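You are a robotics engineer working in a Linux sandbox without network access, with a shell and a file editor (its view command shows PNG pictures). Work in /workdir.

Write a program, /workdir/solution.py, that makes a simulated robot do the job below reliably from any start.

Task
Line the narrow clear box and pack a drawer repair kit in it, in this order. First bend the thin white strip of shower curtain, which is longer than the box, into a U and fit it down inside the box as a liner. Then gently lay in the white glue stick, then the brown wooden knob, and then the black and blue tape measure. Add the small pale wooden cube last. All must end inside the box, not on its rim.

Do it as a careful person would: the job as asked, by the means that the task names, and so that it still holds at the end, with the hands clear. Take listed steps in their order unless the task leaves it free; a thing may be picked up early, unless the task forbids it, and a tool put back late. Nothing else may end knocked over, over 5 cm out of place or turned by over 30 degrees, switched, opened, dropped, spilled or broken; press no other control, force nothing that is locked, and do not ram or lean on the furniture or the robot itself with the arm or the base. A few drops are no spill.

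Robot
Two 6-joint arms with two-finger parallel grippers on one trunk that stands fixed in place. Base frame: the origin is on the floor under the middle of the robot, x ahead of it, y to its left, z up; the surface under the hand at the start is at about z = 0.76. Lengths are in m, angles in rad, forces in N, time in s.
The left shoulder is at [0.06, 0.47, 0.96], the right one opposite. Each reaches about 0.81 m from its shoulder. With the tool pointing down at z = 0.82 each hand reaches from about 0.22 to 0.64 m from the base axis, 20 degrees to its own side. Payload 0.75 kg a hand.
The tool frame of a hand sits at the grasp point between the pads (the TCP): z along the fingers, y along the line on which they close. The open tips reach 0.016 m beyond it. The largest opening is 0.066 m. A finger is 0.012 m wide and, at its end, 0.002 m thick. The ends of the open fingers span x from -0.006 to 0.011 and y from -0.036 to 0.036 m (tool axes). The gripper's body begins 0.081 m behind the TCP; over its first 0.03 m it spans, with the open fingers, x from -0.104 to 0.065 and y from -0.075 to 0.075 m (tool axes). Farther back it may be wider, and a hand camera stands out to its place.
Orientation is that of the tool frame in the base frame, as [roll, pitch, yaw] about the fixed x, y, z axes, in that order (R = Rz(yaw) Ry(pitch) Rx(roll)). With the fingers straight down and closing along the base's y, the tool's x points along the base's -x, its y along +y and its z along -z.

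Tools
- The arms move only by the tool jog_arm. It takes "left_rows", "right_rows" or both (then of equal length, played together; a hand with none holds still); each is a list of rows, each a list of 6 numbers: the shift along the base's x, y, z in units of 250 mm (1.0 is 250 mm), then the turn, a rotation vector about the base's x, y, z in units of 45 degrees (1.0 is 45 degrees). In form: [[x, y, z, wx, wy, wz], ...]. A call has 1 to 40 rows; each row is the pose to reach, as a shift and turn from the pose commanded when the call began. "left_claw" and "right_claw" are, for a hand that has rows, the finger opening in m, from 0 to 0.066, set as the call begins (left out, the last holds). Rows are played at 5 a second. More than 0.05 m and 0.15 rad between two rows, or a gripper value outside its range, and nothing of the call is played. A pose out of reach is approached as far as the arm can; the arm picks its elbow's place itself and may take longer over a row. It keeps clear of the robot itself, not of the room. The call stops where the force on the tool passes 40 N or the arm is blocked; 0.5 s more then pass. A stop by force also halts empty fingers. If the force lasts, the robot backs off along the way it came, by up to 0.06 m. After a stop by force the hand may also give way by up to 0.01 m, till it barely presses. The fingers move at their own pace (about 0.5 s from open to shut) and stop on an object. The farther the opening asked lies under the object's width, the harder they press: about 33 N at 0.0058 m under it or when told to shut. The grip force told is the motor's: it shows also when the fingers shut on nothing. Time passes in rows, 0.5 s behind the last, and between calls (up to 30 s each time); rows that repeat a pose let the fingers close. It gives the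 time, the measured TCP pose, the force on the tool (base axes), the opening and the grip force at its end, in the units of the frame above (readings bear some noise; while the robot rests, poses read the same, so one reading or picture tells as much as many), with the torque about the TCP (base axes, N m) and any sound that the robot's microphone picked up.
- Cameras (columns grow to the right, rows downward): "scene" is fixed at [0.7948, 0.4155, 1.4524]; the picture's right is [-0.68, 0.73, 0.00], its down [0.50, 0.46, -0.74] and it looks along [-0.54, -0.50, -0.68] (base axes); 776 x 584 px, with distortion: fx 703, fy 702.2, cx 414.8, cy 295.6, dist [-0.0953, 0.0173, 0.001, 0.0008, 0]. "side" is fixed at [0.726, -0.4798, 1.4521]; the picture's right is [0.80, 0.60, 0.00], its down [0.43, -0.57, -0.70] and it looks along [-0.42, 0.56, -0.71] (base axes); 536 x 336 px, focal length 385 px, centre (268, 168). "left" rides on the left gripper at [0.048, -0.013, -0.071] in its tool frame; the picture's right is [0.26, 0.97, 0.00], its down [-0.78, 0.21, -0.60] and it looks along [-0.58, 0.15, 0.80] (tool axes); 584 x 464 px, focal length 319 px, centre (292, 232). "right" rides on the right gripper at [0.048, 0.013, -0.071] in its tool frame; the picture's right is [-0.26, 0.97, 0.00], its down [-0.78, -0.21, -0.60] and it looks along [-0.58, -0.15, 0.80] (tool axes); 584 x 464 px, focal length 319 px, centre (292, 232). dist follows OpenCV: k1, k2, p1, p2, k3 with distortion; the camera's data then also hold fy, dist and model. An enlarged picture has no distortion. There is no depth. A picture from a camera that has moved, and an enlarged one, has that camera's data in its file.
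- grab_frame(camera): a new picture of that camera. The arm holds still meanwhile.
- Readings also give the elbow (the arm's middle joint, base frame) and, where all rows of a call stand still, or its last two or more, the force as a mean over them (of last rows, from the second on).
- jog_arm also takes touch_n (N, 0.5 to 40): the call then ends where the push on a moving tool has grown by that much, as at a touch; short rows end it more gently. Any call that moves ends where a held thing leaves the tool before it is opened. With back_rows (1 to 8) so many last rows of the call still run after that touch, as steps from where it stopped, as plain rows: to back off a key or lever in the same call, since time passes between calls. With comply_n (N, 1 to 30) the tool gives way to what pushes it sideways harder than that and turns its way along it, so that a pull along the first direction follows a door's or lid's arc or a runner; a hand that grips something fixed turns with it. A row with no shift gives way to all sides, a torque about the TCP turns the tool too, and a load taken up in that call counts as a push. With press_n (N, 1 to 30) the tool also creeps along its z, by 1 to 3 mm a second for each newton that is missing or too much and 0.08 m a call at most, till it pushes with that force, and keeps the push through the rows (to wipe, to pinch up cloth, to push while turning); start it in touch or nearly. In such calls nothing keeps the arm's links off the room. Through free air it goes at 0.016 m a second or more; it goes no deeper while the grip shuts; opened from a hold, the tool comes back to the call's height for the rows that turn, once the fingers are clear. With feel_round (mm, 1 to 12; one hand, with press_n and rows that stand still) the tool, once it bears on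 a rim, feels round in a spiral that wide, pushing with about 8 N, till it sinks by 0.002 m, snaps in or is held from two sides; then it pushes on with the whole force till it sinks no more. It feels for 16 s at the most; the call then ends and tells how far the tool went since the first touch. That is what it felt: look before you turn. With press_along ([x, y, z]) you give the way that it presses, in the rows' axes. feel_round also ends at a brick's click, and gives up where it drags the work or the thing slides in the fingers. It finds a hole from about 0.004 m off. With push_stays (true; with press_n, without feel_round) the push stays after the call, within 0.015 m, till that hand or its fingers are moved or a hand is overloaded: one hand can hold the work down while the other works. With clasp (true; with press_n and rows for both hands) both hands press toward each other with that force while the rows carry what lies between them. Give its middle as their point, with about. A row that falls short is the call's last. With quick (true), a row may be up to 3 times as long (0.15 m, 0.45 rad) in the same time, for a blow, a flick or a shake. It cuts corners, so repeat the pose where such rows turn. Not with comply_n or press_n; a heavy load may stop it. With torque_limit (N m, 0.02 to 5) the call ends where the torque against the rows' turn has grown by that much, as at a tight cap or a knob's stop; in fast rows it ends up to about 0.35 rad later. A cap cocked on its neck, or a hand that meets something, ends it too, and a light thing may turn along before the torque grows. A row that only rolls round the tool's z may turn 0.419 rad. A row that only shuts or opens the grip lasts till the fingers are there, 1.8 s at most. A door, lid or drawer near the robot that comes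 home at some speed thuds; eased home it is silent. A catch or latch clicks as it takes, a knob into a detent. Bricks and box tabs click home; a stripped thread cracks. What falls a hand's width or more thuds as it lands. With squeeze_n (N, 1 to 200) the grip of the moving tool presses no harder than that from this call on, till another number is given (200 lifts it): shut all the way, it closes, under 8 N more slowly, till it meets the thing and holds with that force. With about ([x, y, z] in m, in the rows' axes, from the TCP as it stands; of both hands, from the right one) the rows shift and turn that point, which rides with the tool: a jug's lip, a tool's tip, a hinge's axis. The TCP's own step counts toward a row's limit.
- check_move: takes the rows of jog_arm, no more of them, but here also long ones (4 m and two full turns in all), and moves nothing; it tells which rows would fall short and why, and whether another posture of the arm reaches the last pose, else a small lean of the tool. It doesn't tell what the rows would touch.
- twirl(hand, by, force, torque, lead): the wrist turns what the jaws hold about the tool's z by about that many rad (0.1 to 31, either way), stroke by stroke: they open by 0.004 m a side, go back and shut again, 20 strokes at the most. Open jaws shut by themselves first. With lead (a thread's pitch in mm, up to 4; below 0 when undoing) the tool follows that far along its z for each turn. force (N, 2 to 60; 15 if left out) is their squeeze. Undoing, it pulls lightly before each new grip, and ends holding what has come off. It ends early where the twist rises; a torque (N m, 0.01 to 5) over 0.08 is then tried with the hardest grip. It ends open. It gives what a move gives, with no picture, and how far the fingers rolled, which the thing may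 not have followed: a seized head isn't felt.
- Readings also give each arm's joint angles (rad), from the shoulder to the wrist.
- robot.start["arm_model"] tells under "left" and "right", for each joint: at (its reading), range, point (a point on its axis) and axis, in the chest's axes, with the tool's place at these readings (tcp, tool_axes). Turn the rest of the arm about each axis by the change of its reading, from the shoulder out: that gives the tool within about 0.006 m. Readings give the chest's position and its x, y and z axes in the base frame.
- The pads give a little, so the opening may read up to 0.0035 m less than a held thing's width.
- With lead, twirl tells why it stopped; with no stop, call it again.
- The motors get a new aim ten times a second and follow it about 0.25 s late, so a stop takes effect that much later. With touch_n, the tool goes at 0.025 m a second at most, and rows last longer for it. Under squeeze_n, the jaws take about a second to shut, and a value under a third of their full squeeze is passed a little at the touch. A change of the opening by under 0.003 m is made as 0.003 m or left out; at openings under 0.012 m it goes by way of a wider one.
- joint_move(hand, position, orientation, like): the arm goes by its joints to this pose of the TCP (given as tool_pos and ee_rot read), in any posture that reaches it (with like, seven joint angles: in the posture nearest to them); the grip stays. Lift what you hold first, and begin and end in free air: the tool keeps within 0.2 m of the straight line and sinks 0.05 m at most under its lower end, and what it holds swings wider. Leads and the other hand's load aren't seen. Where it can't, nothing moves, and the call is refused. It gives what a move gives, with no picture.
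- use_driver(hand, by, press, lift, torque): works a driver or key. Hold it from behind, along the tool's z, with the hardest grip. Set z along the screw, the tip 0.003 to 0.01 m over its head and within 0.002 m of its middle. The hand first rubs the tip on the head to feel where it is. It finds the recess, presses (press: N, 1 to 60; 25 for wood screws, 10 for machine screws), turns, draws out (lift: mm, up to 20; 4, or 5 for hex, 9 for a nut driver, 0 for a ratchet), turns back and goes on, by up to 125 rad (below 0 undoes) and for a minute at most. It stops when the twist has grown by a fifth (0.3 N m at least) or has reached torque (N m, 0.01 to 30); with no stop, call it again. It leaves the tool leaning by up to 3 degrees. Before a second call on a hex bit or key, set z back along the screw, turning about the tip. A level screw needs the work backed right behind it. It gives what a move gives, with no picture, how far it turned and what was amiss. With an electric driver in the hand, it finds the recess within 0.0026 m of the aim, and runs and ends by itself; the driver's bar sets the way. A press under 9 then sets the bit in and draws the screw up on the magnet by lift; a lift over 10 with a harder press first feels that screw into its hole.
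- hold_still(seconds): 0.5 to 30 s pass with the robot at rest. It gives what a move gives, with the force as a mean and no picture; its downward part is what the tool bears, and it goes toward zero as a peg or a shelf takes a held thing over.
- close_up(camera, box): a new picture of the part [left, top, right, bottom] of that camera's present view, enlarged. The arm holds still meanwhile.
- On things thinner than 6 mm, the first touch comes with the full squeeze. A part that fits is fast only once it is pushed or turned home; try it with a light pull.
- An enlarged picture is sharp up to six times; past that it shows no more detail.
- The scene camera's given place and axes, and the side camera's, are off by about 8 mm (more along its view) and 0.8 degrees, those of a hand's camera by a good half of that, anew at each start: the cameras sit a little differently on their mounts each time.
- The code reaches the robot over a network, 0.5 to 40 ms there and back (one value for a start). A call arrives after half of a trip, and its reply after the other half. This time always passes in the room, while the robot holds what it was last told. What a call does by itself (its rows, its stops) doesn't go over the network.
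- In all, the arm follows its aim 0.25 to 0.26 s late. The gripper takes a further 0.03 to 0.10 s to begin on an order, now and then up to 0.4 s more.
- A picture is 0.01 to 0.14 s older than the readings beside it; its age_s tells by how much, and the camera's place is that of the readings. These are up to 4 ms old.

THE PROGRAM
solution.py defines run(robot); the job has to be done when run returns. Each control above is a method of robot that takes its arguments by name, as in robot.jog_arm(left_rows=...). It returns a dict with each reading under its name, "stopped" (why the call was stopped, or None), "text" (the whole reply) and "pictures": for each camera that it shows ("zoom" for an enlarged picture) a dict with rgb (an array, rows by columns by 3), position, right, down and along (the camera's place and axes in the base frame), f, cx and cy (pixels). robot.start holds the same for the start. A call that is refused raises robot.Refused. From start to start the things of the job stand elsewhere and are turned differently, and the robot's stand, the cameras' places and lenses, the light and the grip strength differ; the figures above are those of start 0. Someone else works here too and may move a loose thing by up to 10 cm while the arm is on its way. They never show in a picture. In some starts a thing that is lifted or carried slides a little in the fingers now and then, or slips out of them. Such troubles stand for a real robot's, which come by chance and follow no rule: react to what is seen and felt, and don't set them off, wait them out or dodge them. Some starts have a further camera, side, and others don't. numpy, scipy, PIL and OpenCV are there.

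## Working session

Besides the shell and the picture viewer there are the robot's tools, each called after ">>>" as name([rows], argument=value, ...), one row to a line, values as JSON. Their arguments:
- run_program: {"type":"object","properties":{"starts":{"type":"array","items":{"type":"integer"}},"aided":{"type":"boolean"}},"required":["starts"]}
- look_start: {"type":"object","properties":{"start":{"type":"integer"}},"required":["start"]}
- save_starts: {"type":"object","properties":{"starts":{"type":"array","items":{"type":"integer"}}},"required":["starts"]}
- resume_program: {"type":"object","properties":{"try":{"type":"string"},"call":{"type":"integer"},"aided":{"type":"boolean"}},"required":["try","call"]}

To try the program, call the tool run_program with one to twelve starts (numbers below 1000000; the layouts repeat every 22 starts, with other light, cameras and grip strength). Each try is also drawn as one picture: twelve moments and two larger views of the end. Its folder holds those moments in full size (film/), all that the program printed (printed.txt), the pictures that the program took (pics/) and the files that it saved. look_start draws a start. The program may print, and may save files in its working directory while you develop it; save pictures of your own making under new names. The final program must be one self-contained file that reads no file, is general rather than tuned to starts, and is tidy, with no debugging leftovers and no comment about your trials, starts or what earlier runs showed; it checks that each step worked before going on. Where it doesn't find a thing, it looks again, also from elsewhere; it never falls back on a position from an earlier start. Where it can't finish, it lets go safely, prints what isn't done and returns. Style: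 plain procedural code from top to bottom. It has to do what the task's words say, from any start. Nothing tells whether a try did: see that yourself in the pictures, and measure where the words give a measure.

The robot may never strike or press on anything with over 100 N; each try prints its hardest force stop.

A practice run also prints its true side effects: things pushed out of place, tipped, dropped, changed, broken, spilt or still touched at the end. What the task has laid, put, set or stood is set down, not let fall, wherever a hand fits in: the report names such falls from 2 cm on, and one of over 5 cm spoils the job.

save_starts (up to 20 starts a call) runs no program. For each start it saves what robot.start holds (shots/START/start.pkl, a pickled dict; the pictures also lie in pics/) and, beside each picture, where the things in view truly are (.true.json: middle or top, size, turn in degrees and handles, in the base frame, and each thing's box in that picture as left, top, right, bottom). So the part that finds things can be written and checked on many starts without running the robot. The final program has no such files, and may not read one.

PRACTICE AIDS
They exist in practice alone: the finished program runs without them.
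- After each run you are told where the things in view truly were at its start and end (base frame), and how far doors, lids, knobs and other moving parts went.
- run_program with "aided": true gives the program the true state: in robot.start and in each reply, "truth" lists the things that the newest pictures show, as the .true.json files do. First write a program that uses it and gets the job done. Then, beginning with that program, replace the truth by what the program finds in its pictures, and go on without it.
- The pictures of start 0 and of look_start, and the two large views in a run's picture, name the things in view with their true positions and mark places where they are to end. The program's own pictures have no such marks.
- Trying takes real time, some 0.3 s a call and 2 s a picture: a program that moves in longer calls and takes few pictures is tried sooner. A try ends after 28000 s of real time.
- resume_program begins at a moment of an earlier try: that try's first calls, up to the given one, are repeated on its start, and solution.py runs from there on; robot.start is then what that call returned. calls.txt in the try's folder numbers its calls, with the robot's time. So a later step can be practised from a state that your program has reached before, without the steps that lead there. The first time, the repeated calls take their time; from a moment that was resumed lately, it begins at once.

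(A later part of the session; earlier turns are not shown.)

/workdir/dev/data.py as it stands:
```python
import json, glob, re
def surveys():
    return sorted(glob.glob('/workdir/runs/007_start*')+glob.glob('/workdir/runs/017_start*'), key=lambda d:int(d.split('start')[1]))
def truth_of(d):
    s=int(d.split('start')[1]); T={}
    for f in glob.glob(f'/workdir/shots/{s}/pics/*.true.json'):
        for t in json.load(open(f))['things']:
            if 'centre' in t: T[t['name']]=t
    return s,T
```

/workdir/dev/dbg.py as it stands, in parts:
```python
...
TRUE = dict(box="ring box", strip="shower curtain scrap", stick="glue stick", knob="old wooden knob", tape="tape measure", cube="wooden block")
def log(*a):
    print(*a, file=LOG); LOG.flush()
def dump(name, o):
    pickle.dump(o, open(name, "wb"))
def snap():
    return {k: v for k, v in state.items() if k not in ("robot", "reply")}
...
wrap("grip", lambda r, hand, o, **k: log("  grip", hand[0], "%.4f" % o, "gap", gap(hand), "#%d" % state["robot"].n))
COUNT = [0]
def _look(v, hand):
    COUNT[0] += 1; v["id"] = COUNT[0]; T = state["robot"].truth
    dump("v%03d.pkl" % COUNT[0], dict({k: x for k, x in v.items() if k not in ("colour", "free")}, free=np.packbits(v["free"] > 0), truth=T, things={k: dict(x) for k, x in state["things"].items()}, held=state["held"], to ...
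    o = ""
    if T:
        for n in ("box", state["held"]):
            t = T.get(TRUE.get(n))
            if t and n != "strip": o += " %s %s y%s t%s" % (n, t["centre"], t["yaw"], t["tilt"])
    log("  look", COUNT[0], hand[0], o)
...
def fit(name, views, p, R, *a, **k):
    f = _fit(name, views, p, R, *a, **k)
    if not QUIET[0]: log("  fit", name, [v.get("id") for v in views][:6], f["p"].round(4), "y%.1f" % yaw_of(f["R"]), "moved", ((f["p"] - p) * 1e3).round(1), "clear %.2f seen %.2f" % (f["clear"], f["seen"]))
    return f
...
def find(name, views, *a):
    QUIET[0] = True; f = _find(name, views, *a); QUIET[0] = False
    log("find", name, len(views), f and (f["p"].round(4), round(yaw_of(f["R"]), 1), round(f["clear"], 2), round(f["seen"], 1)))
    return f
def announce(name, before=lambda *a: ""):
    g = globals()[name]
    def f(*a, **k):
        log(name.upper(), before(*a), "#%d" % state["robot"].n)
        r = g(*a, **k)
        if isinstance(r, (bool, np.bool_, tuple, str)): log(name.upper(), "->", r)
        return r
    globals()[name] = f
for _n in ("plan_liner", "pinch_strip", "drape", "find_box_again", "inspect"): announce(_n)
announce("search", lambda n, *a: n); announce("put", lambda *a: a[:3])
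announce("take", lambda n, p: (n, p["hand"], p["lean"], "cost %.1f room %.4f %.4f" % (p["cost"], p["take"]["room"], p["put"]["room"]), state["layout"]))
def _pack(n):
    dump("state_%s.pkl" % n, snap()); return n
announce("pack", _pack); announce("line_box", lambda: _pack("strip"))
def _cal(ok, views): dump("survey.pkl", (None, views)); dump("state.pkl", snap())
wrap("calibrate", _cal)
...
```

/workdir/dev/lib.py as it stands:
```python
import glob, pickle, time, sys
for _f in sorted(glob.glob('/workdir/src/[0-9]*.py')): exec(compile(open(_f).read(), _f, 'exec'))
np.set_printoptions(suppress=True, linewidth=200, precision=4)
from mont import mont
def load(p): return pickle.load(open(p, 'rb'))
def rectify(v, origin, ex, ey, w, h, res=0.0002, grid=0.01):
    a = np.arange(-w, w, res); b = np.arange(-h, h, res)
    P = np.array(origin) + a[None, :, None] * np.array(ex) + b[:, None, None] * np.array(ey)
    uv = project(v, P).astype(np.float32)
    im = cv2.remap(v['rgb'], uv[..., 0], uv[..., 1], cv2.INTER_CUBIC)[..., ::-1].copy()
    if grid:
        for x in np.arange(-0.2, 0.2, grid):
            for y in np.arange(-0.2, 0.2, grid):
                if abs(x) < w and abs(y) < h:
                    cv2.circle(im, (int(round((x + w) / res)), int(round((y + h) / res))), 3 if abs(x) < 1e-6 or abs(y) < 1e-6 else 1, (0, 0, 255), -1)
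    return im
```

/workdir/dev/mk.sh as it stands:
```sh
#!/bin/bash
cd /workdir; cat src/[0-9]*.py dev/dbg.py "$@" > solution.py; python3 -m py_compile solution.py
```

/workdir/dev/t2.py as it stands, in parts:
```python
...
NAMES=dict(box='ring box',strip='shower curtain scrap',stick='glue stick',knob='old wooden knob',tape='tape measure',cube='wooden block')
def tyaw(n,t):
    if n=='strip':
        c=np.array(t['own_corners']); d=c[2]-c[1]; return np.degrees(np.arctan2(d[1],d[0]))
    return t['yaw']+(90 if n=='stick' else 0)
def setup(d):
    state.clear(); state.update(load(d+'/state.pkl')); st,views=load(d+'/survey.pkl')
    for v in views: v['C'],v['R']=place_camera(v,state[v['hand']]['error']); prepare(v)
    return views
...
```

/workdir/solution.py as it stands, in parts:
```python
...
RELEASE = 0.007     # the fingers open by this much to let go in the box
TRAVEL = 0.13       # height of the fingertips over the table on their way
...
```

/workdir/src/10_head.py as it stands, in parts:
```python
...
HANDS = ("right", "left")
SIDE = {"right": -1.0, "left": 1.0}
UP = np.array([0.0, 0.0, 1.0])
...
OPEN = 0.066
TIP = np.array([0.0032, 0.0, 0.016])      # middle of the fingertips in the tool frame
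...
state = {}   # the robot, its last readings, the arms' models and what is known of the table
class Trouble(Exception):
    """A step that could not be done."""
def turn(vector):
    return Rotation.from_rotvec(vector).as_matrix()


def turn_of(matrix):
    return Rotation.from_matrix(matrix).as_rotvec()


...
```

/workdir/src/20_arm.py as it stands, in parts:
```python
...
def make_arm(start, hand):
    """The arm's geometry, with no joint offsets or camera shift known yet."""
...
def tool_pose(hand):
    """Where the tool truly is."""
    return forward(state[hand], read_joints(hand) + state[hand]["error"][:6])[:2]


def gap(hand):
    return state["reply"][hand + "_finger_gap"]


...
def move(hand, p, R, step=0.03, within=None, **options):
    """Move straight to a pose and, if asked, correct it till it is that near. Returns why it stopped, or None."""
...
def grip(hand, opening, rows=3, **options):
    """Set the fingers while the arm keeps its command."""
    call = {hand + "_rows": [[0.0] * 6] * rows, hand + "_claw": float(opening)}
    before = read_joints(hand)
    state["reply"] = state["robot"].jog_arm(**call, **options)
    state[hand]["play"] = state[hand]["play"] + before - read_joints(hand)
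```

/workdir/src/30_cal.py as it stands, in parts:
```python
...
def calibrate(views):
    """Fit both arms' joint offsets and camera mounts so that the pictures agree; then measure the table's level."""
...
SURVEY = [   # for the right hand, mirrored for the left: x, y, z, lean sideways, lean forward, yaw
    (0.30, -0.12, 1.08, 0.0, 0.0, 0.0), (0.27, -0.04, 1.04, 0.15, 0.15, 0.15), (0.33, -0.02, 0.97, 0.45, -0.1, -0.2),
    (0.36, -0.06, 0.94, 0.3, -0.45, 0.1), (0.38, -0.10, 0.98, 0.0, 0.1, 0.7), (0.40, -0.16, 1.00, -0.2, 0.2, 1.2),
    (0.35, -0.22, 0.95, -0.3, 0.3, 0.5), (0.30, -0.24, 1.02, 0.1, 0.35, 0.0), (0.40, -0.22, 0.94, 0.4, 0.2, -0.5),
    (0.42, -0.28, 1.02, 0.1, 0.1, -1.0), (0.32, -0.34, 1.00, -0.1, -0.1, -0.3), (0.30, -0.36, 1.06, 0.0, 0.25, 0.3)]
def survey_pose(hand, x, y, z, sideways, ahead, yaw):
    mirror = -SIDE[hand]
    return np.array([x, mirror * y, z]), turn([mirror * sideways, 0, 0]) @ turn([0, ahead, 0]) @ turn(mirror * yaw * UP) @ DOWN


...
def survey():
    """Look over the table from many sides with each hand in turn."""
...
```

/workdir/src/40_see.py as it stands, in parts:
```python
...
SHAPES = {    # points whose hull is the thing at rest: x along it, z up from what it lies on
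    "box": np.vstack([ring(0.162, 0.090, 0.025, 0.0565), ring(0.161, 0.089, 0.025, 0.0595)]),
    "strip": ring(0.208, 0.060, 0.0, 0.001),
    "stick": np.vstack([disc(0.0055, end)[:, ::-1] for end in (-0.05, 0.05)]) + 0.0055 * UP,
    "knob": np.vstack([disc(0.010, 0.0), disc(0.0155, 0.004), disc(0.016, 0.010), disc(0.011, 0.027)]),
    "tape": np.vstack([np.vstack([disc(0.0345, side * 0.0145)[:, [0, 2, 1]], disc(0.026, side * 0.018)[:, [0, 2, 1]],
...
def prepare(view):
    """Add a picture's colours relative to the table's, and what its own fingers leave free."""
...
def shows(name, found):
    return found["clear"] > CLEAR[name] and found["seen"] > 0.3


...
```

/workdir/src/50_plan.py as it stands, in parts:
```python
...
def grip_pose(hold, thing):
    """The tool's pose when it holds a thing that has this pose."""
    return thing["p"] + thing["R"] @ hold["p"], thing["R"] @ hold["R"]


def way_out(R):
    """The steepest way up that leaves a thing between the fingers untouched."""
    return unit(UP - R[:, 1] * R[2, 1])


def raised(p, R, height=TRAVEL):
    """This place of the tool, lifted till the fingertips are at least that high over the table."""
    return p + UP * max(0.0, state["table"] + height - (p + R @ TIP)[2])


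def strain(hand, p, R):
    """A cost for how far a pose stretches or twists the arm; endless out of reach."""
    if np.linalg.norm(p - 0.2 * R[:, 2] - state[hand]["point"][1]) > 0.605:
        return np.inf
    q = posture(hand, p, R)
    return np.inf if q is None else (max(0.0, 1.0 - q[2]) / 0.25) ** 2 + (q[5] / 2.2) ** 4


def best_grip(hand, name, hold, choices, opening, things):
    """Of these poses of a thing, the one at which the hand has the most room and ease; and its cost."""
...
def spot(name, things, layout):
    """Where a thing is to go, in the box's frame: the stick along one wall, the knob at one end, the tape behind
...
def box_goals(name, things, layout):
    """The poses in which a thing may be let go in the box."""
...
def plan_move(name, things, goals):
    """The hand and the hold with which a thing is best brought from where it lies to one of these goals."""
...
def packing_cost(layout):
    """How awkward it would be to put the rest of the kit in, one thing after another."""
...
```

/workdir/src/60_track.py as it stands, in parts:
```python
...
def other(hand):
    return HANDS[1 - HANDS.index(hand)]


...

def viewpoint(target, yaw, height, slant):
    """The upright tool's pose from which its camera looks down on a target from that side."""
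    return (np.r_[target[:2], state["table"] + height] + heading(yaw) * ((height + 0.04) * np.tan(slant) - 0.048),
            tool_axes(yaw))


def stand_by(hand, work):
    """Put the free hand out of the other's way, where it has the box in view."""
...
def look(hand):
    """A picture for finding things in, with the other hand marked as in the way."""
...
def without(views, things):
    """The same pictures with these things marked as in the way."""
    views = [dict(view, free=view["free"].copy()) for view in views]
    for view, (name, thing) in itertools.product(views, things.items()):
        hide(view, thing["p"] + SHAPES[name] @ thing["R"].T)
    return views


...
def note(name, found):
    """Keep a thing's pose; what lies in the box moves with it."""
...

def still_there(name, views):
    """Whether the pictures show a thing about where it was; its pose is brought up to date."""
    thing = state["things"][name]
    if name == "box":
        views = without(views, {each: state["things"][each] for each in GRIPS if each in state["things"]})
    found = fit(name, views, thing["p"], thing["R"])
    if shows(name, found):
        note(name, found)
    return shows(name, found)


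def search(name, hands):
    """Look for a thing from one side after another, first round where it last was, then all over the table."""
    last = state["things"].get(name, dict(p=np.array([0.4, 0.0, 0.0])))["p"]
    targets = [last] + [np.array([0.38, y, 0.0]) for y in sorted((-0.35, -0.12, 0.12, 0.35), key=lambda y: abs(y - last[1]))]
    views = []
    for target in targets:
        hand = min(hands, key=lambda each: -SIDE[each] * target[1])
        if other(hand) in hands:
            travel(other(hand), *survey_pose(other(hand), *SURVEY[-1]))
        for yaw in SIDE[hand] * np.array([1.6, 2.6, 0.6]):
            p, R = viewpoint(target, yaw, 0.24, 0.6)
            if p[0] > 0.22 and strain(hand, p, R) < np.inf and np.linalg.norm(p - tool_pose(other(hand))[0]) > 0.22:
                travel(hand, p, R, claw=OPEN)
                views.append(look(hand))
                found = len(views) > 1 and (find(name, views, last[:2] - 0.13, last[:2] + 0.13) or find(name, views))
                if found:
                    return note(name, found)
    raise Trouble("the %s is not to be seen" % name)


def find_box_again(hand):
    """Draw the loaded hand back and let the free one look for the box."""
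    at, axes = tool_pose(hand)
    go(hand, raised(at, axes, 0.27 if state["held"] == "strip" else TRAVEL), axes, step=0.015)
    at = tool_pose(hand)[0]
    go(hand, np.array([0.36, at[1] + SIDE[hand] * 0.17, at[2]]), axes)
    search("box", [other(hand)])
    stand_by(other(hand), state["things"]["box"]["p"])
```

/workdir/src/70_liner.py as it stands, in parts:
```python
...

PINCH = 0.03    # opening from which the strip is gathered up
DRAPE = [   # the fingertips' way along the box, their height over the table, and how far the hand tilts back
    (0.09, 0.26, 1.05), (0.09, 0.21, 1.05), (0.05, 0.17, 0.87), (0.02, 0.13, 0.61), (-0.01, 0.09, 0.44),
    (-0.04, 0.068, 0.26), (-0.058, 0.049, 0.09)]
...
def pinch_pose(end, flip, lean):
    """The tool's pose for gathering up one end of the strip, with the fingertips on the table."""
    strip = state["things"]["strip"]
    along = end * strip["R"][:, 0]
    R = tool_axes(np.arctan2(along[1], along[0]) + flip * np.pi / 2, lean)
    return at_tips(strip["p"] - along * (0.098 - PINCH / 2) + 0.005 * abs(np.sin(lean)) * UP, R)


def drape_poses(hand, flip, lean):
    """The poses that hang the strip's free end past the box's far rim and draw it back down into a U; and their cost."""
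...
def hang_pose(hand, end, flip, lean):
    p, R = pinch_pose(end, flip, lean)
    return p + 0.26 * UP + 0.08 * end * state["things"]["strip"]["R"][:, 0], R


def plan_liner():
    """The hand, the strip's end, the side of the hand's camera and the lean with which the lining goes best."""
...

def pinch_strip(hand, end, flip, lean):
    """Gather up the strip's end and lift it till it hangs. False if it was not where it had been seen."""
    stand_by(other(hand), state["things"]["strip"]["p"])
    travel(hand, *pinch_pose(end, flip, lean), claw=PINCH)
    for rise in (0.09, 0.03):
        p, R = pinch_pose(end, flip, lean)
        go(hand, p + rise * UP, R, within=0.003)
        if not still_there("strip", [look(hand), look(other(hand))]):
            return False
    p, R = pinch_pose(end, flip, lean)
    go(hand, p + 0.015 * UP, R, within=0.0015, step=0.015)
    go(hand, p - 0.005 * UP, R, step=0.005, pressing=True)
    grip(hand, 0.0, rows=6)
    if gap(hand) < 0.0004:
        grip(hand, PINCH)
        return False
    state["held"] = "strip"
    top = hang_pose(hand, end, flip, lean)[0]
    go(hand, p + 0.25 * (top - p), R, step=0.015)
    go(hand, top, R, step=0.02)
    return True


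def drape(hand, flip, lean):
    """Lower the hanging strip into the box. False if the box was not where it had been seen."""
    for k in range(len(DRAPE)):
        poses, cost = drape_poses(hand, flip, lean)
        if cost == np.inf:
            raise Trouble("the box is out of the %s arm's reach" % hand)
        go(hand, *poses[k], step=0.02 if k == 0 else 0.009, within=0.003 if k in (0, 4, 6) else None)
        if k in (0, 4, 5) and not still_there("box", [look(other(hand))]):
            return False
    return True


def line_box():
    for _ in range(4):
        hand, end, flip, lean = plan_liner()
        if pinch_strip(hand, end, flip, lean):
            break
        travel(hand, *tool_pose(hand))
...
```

```bash
cd /workdir && python3 - <<'EOF'
s=open('src/60_track.py').read()
a=s.index('def go('); b=s.index('def viewpoint')
s=s[:a]+'''def holding():
    """Whether the fingers are still as far apart as the thing that they took keeps them."""
    held = state["held"]
    return held is not None and gap(held["hand"]) > 0.75 * held["width"]


def go(hand, p, R, **options):
    stopped = move(hand, p, R, **options)
    if state["held"] and not holding():
        raise Trouble("the %s slipped out of the fingers" % state["held"]["name"])
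    if stopped:
        raise Trouble("the %s arm was stopped: %s" % (hand, stopped))


def rise(hand, height=TRAVEL):
    """Lift the fingertips to that height, along the fingers at first."""
    at, axes = tool_pose(hand)
    lift = raised(at, axes, height)[2] - at[2]
    if lift > 0.01:
        go(hand, at + lift * way_out(axes) / max(way_out(axes)[2], 0.8), axes, step=0.015)


def travel(hand, p, R, **options):
    """Go to a pose by way of a height that clears everything on the table."""
    rise(hand)
    go(hand, raised(p, R), R, **options)


'''+s[b:]
a=s.index('def still_there')
s=s[:a]+'''def still_there(name, views):
    """Whether the pictures show a thing about where it was; its pose is brought up to date."""
    things = state["things"]
    if name == "box":
        views = without(views, {each: things[each] for each in TURNS if each in things})
    found = fit(name, views, things[name]["p"], things[name]["R"])
    if shows(name, found):
        note(name, found)
    return shows(name, found)


def search(name, hands=HANDS):
    """Look for a thing from several sides, first round where it last was, then all over the table."""
    last = state["things"].get(name, dict(p=np.array([0.4, 0.0, 0.0])))["p"]
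    targets = [last] + [np.array([0.38, y, 0.0]) for y in sorted((-0.35, -0.12, 0.12, 0.35), key=lambda y: abs(y - last[1]))]
    views = []
    for target in targets:
        hand = min(hands, key=lambda each: -SIDE[each] * target[1])
        if other(hand) in hands:
            travel(other(hand), *survey_pose(other(hand), *SURVEY[-1]), claw=OPEN)
        for yaw in SIDE[hand] * np.array([0.5, 1.2, 1.9, 2.6]):
            p, R = viewpoint(target, yaw, 0.2, 0.55)
            if p[0] > 0.22 and strain(hand, p, R) < np.inf and np.linalg.norm(p - tool_pose(other(hand))[0]) > 0.22:
                travel(hand, p, R, claw=OPEN)
                views.append(look(hand))
        found = len(views) > 1 and (find(name, views, last[:2] - 0.13, last[:2] + 0.13) or find(name, views))
        if found:
            return note(name, found)
    raise Trouble("the %s is not to be seen" % name)


def find_box_again(hand):
    """Draw the loaded hand back and let the free one look for the box."""
    rise(hand, 0.27 if state["held"]["name"] == "strip" else TRAVEL)
    at, axes = tool_pose(hand)
    go(hand, np.array([0.36, at[1] + SIDE[hand] * 0.17, at[2]]), axes)
    search("box", [other(hand)])
    stand_by(other(hand), state["things"]["box"]["p"])


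def inspect(hand):
    """Two pictures of the box, one of them from above by this hand; the box's pose is brought up to date."""
    box = state["things"]["box"]
    along = SIDE[hand] * np.sign(box["R"][1, 0]) * box["R"][:, 0]
    poses = [viewpoint(box["p"], np.arctan2(along[1], along[0]), 0.17, slant) for slant in (0.4, 0.55, 0.7, 0.85)]
    travel(hand, *next((pose for pose in poses if strain(hand, *pose) < 3), poses[-1]), claw=OPEN)
    views = [look(hand), look(other(hand))]
    if not still_there("box", views):
        search("box")
    return views
'''
open('src/60_track.py','w').write(s)

s=open('src/70_liner.py').read()
s=s.replace("PINCH = 0.03 ","PINCH = 0.02 ").replace("along * (0.098 - PINCH / 2)","along * (0.092 - PINCH / 2)")
a=s.index('def pinch_strip')
s=s[:a]+'''def pinch_strip(hand, end, flip, lean):
    """Gather up the strip's end and lift it till it hangs."""
    stand_by(other(hand), state["things"]["strip"]["p"])
    travel(hand, *pinch_pose(end, flip, lean), claw=PINCH)
    for height in (0.09, 0.03):
        p, R = pinch_pose(end, flip, lean)
        go(hand, p + height * UP, R, within=0.003)
        if not still_there("strip", [look(hand), look(other(hand))]):
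            raise Trouble("the strip is not where it was")
    p, R = pinch_pose(end, flip, lean)
    go(hand, p + 0.015 * UP, R, within=0.0015, step=0.015)
    go(hand, p - 0.006 * UP, R, step=0.005, pressing=True)
    grip(hand, 0.0, rows=6)
    state["held"] = dict(name="strip", hand=hand, width=0.0016)
    top = hang_pose(hand, end, flip, lean)[0]
    go(hand, p + 0.25 * (top - p), R, step=0.015)
    go(hand, top, R, step=0.02)


def drape(hand, flip, lean):
    """Lower the hanging strip into the box. False if the box was not where it had been seen."""
    for k in range(len(DRAPE)):
        poses, cost = drape_poses(hand, flip, lean)
        if cost == np.inf:
            raise Trouble("the box is out of the %s arm's reach" % hand)
        go(hand, *poses[k], step=0.02 if k == 0 else 0.009, within=0.003 if k in (0, 4, 6) else None)
        if k in (0, 4, 5) and not still_there("box", [look(other(hand))]):
            return False
    return True


def line_box():
    for _ in range(4):
        hand, end, flip, lean = plan_liner()
        try:
            pinch_strip(hand, end, flip, lean)
            break
        except Trouble:
            state["held"] = None
            grip(hand, PINCH)
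            search("strip")
    else:
        raise Trouble("the strip could not be taken")
    stand_by(other(hand), state["things"]["box"]["p"])
    for _ in range(3):
        if drape(hand, flip, lean):
            break
        find_box_again(hand)
    else:
        raise Trouble("the box does not stay in its place")
    state["held"] = None
    grip(hand, 0.012, rows=4)
    del state["things"]["strip"]
    at, axes = tool_pose(hand)
    go(hand, at + 0.04 * UP, axes, step=0.008)
    inspect(hand)
'''
open('src/70_liner.py','w').write(s)
EOF
cat > src/80_pack.py <<'EOF'


# ---------------------------------------------------------------- packing

def take(name, plan):
    """Grip a thing and lift it."""
    hand, hold, things = plan["hand"], plan["hold"], state["things"]
    stand_by(other(hand), things[name]["p"])
    note(name, plan["take"])
    p, R = grip_pose(hold, things[name])
    travel(hand, p, R, claw=plan["take"]["opening"])
    hover = (things[name]["p"] + SHAPES[name] @ things[name]["R"].T)[:, 2].max() - (p + R @ TIP)[2] + 0.015
    for _ in range(2):
        if not still_there(name, [look(hand), look(other(hand))]):
            raise Trouble("the %s is not where it was" % name)
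        p, R = grip_pose(hold, things[name])
        go(hand, p + hover * way_out(R), R, within=0.0015, step=0.02)
    go(hand, p + 0.006 * way_out(R), R, within=0.0015, step=0.008)
    go(hand, p, R, step=0.006)
    grip(hand, 0.0, rows=5)
    if abs(gap(hand) - hold["width"]) > 0.005:
        grip(hand, plan["take"]["opening"])
        raise Trouble("the fingers did not shut on the %s" % name)
    state["held"] = dict(hold, name=name, hand=hand, width=gap(hand), home=things[name])
    if name in state["packed"]:
        state["packed"].remove(name)
    rise(hand)


def in_fingers():
    """The pose of the held thing."""
    held = state["held"]
    p, R = tool_pose(held["hand"])
    return dict(p=p - R @ held["R"].T @ held["p"], R=R @ held["R"].T)


def check_hold(views):
    """Where the pictures show that the thing has slid in the fingers, go by its new place in them."""
    held, thing = state["held"], in_fingers()
    p, R = tool_pose(held["hand"])
    ways = np.array([np.r_[R[:, 0], 0, 0, 0], np.r_[R[:, 2], 0, 0, 0], np.r_[0, 0, 0, R[:, 1]]])
    stays, slid = (fit(held["name"], views, thing["p"], thing["R"], span, ways) for span in (0.001, 0.012))
    if shows(held["name"], slid) and slid["clear"] > stays["clear"] + 0.08:
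        held.update(p=(p - slid["p"]) @ slid["R"], R=slid["R"].T @ R)


def lower(goal):
    """Set the held thing down in this pose, let go and draw back."""
    held = state["held"]
    hand, (p, R) = held["hand"], grip_pose(held, goal)
    for height in (0.04, 0.018, 0.006):
        go(hand, p + height * way_out(R), R, within=0.0015, step=0.01)
    go(hand, p, R, step=0.006)
    state["held"], state["things"][held["name"]] = None, dict(p=goal["p"], R=goal["R"])
    grip(hand, min(gap(hand) + RELEASE, OPEN), rows=4)
    go(hand, p + 0.07 * way_out(R), R, step=0.012)


def put(name):
    """Bring the held thing over its place in the box, see that the box is there, and lower it."""
    held, things = state["held"], state["things"]
    hand = held["hand"]

    def plan():
        goal = best_grip(hand, name, held, box_goals(name, things, state["layout"]), held["width"] + RELEASE, things)
        if goal["cost"] == np.inf:
            raise Trouble("the %s arm can't bring the %s to its place" % (hand, name))
        return goal

    stand_by(other(hand), things["box"]["p"])
    for _ in range(3):
        p, R = grip_pose(held, plan())
        travel(hand, p + 0.07 * way_out(R), R)
        go(hand, p + 0.07 * way_out(R), R, within=0.003, step=0.012)
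        views = [look(other(hand)), look(hand)]
        things[name] = in_fingers()
        if still_there("box", views):
            check_hold(views)
            goal = plan()
            p, R = grip_pose(held, goal)
            go(hand, p + 0.07 * way_out(R), R, within=0.002, step=0.012)
            return lower(goal)
        find_box_again(hand)
    raise Trouble("the box does not stay in its place")


def pack(name):
    things = state["things"]
    for _ in range(4):
        try:
            plan = plan_move(name, things, box_goals(name, things, state["layout"]))
            if plan["cost"] == np.inf:
                raise Trouble("no arm can bring the %s into the box" % name)
            take(name, plan)
            put(name)
            state["packed"].append(name)
            views = inspect(plan["hand"])
            found = fit(name, views, things[name]["p"], things[name]["R"])
            if shows(name, found):
                note(name, found)
            return
        except Trouble as trouble:
            log("TROUBLE", trouble)
            if state["held"]:
                things[name] = in_fingers()
                if holding():
                    travel(state["held"]["hand"], *grip_pose(state["held"], state["held"]["home"]))
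                    lower(state["held"]["home"])
                state["held"] = None
            for hand in HANDS:
                rise(hand)
            search(name)
    raise Trouble("the %s could not be packed" % name)


def run(robot):
    state.update(robot=robot, reply=robot.start, things={}, packed=[], held=None)
    for hand in HANDS:
        state[hand] = make_arm(robot.start, hand)
    views = survey()
    if not calibrate(views):
        raise Trouble("the arms could not be calibrated")
    views = [prepare(view) for view in views]
    for name in SHAPES:
        found = find(name, views)
        if found:
            note(name, found)
    for name in SHAPES:
        if name not in state["things"]:
            search(name)
    line_box()
    state["layout"] = min(itertools.product((1, -1), repeat=2), key=packing_cost)
    for name in TURNS:
        pack(name)
    for hand in HANDS:
        stand_by(hand, state["things"]["box"]["p"])
EOF
python3 - <<'EOF'
s=open('/workdir/dev/dbg.py').read()
s=s.replace('''for n in ("box", state["held"]):
            t = T.get(TRUE.get(n))
            if t and n != "strip": o += " %s %s y%s t%s" % (n, t["centre"], t["yaw"], t["tilt"])''','''for n in ["box", state["held"] and state["held"]["name"], CUR[0]][:2 if state["held"] else 3]:
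            t = T.get(TRUE.get(n))
            if t and n != "strip": o += " %s %s y%s t%s" % (n, t["centre"], t["yaw"], t["tilt"])
            elif t: o += " strip %s top %s" % (t["centre"], t["top_z"])''')
s=s.replace('COUNT = [0]','COUNT = [0]; CUR = [None]')
s=s.replace('held=state["held"],','held=state["held"] and dict(state["held"]), cur=CUR[0],')
s=s.replace('''announce("put", lambda *a: a[:3])''','''announce("put", lambda *a: a[:3]); announce("lower", lambda g: "room %.4f" % g.get("room", 1))''')
s=s.replace('''(n, p["hand"], p["lean"], "cost''','''(n, p["hand"], "lean %.2f" % np.arccos(-p["hold"]["R"][2, 2]), "cost''')
s=s.replace('''dump("state_%s.pkl" % n, snap()); return n''','''dump("state_%s.pkl" % n, snap()); CUR[0] = n; return n''')
s=s.replace('''def _cal(''','''_ch = check_hold
def check_hold(views):
    h = state["held"]; p0, R0 = h["p"].copy(), h["R"].copy(); _ch(views)
    if np.abs(h["p"] - p0).max() > 0: log("SLID", h["name"], ((p0 - h["p"]) * 1e3).round(1), np.degrees(turn_of(h["R"] @ R0.T)).round(0))
def _cal(''')
open('/workdir/dev/dbg.py','w').write(s)
EOF
dev/mk.sh; cat dev/t7.py | head -40
```

```text
from t2 import *
views=setup('/workdir/runs/007_start0')
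for s in range(int(sys.argv[1]),22,2):
    _,T=truth_of('start%d'%s); th={}
    for n in NAMES:
        t=T[NAMES[n]]; y=tyaw(n,t)
        if n=='box': y=y%180
        th[n]=dict(p=np.r_[t['centre'][:2],state['table']+(0.009 if n=='stick' else 0)],R=turn(np.radians(y)*UP))
    state['things']=th; t0=time.time()
    C={l:packing_cost(GRIPS,l) for l in itertools.product((1,-1),(1,-1))}; l=min(C,key=C.get)
    o='%2d %s %s t%.0f'%(s,np.round(list(C.values()),0),l,time.time()-t0); things=dict(th)
    for n in GRIPS:
        p=plan_move(n,things,l)
        if p['cost']<1e9:
            R=p['put']['R']; o+=' | %s %s c%.1f l%.2f rm %.0f %.0f y%.0f r%.2f'%(n,p['hand'][0],p['cost'],p['lean'],p['take']['room']*1e3,p['put']['room']*1e3,np.degrees(np.arctan2(R[1,0],R[0,0])),R[2,1])
        box=things['box']; things[n]=dict(p=box["p"] + box["R"] @ spot(n, things, l), R=box["R"])
    print(o,flush=True)
```

```bash
cd /workdir && cat > dev/t7.py <<'EOF'
from t2 import *
views=setup('/workdir/runs/007_start0')
for s in range(int(sys.argv[1]),22,2):
    _,T=truth_of('start%d'%s); th={}
    for n in NAMES:
        t=T[NAMES[n]]; y=tyaw(n,t)
        if n=='box': y=y%180
        th[n]=dict(p=np.r_[t['centre'][:2],state['table']+(0.009 if n=='stick' else 0)],R=turn(np.radians(y)*UP))
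    state['things']=th; state['packed']=[]; t0=time.time()
    C={l:packing_cost(l) for l in itertools.product((1,-1),(1,-1))}; l=min(C,key=C.get)
    o='%2d %s %s'%(s,np.round(list(C.values()),0),plan_liner()[1:]); things=dict(th)
    for n in TURNS:
        p=plan_move(n,things,box_goals(n,things,l))
        if p['cost']<1e9:
            R=p['put']['R']; o+=' |%s c%.0f l%.2f rm %.0f %.0f'%(p['hand'][0],p['cost'],p['hold']['R'][0,2]*-1,p['take']['room']*1e3,p['put']['room']*1e3)
        else: o+=' |NONE'
        box=things['box']; things[n]=dict(p=box["p"] + box["R"] @ spot(n, things, l), R=box["R"])
    print(o,flush=True)
EOF
cd dev; export OMP_NUM_THREADS=1; (python3 t7.py 0 > /tmp/a0 & python3 t7.py 1 > /tmp/a1; wait); cat /tmp/a0 /tmp/a1 | sort -n
```

```text
 0 [26. 25. 22. 22.] (-1, 1, 0.35) |r c11 l0.30 rm 12 2 |l c1 l0.30 rm 12 8 |l c10 l0.15 rm 12 2 |r c1 l-0.00 rm 12 7
 1 [26. 25. 22. 22.] (-1, 1, 0.35) |r c11 l0.30 rm 12 2 |l c1 l0.30 rm 12 8 |l c9 l0.15 rm 12 2 |r c1 l-0.00 rm 12 7
 2 [27. 25. 22. 22.] (-1, 1, 0.35) |r c11 l0.30 rm 12 2 |l c1 l0.30 rm 12 8 |l c10 l0.15 rm 12 2 |r c1 l0.15 rm 11 6
 3 [25. 25. 21. 21.] (-1, 1, 0.35) |l c9 l-0.00 rm 12 2 |l c2 l0.15 rm 12 7 |l c9 l-0.00 rm 12 2 |r c1 l0.15 rm 11 6
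 4 [54. 56. 36. 38.] (-1, 1, 0.35) |r c11 l0.30 rm 12 2 |l c7 l0.43 rm 12 7 |l c17 l0.43 rm 12 0 |r c1 l-0.00 rm 12 7
 5 [31. 29. 26. 23.] (-1, 1, 0.35) |r c9 l-0.00 rm 12 2 |l c3 l0.30 rm 12 8 |l c10 l0.15 rm 12 2 |r c1 l-0.00 rm 12 7
 6 [26. 25. 22. 23.] (-1, 1, 0.35) |r c11 l0.30 rm 12 2 |l c1 l0.30 rm 12 8 |l c10 l0.15 rm 12 2 |r c1 l-0.00 rm 12 7
 7 [26. 25. 22. 22.] (-1, 1, 0.35) |r c11 l0.30 rm 12 2 |l c1 l0.30 rm 12 8 |l c9 l0.15 rm 12 2 |r c1 l-0.00 rm 12 7
 8 [36. 39. 29. 28.] (-1, 1, 0.35) |r c9 l-0.00 rm 12 2 |l c6 l0.30 rm 12 8 |l c13 l0.15 rm 12 2 |r c1 l-0.00 rm 12 7
 9 [23. 25. 20. 20.] (-1, 1, 0.35) |l c9 l-0.00 rm 12 2 |l c1 l0.15 rm 12 7 |l c8 l-0.00 rm 12 2 |r c2 l0.15 rm 11 6
10 [33. 32. 27. 24.] (-1, 1, 0.35) |r c9 l-0.00 rm 12 2 |l c4 l0.30 rm 11 8 |l c10 l0.15 rm 12 2 |r c1 l-0.00 rm 12 7
11 [28. 26. 23. 23.] (-1, 1, 0.35) |l c9 l-0.00 rm 12 2 |l c3 l0.15 rm 12 7 |l c9 l0.15 rm 12 2 |r c1 l0.15 rm 11 6
12 [37. 39. 30. 28.] (-1, 1, 0.35) |l c10 l0.15 rm 12 2 |l c3 l0.30 rm 12 8 |l c11 l0.15 rm 12 2 |r c4 l0.30 rm 11 5
13 [26. 25. 22. 22.] (-1, 1, 0.35) |r c11 l0.30 rm 12 2 |l c1 l0.30 rm 11 8 |l c9 l0.15 rm 12 2 |r c1 l-0.00 rm 12 7
14 [25. 27. 21. 22.] (-1, 1, 0.35) |l c10 l0.15 rm 12 2 |l c1 l0.30 rm 12 8 |l c8 l-0.00 rm 12 2 |r c2 l0.30 rm 11 6
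15 [34. 33. 30. 29.] (-1, 1, 0.35) |r c9 l-0.00 rm 12 2 |l c4 l0.30 rm 12 8 |l c14 l0.30 rm 12 1 |r c1 l-0.00 rm 12 7
16 [ 41. 120.  26.  25.] (-1, 1, 0.35) |l c9 l-0.00 rm 12 2 |l c1 l0.15 rm 12 7 |l c9 l-0.00 rm 12 2 |r c6 l0.43 rm 10 4
17 [26. 25. 22. 22.] (-1, 1, 0.35) |r c11 l0.30 rm 12 2 |l c1 l0.30 rm 12 8 |l c9 l0.15 rm 12 2 |r c1 l-0.00 rm 12 7
18 [24. 26. 20. 21.] (-1, 1, 0.35) |l c9 l0.15 rm 12 2 |l c1 l0.15 rm 12 7 |l c8 l-0.00 rm 12 2 |r c2 l0.30 rm 11 6
19 [26. 25. 22. 22.] (-1, 1, 0.35) |r c11 l0.30 rm 12 2 |l c1 l0.30 rm 12 8 |l c9 l0.15 rm 12 2 |r c1 l-0.00 rm 12 7
20 [30. 32. 24. 24.] (-1, 1, 0.35) |l c9 l-0.00 rm 12 2 |l c2 l0.15 rm 12 7 |l c9 l-0.00 rm 12 2 |r c4 l0.30 rm 11 5
21 [34. 32. 28. 25.] (-1, 1, 0.35) |r c9 l-0.00 rm 12 2 |l c4 l0.30 rm 10 8 |l c11 l0.15 rm 12 2 |r c1 l-0.00 rm 12 7
```

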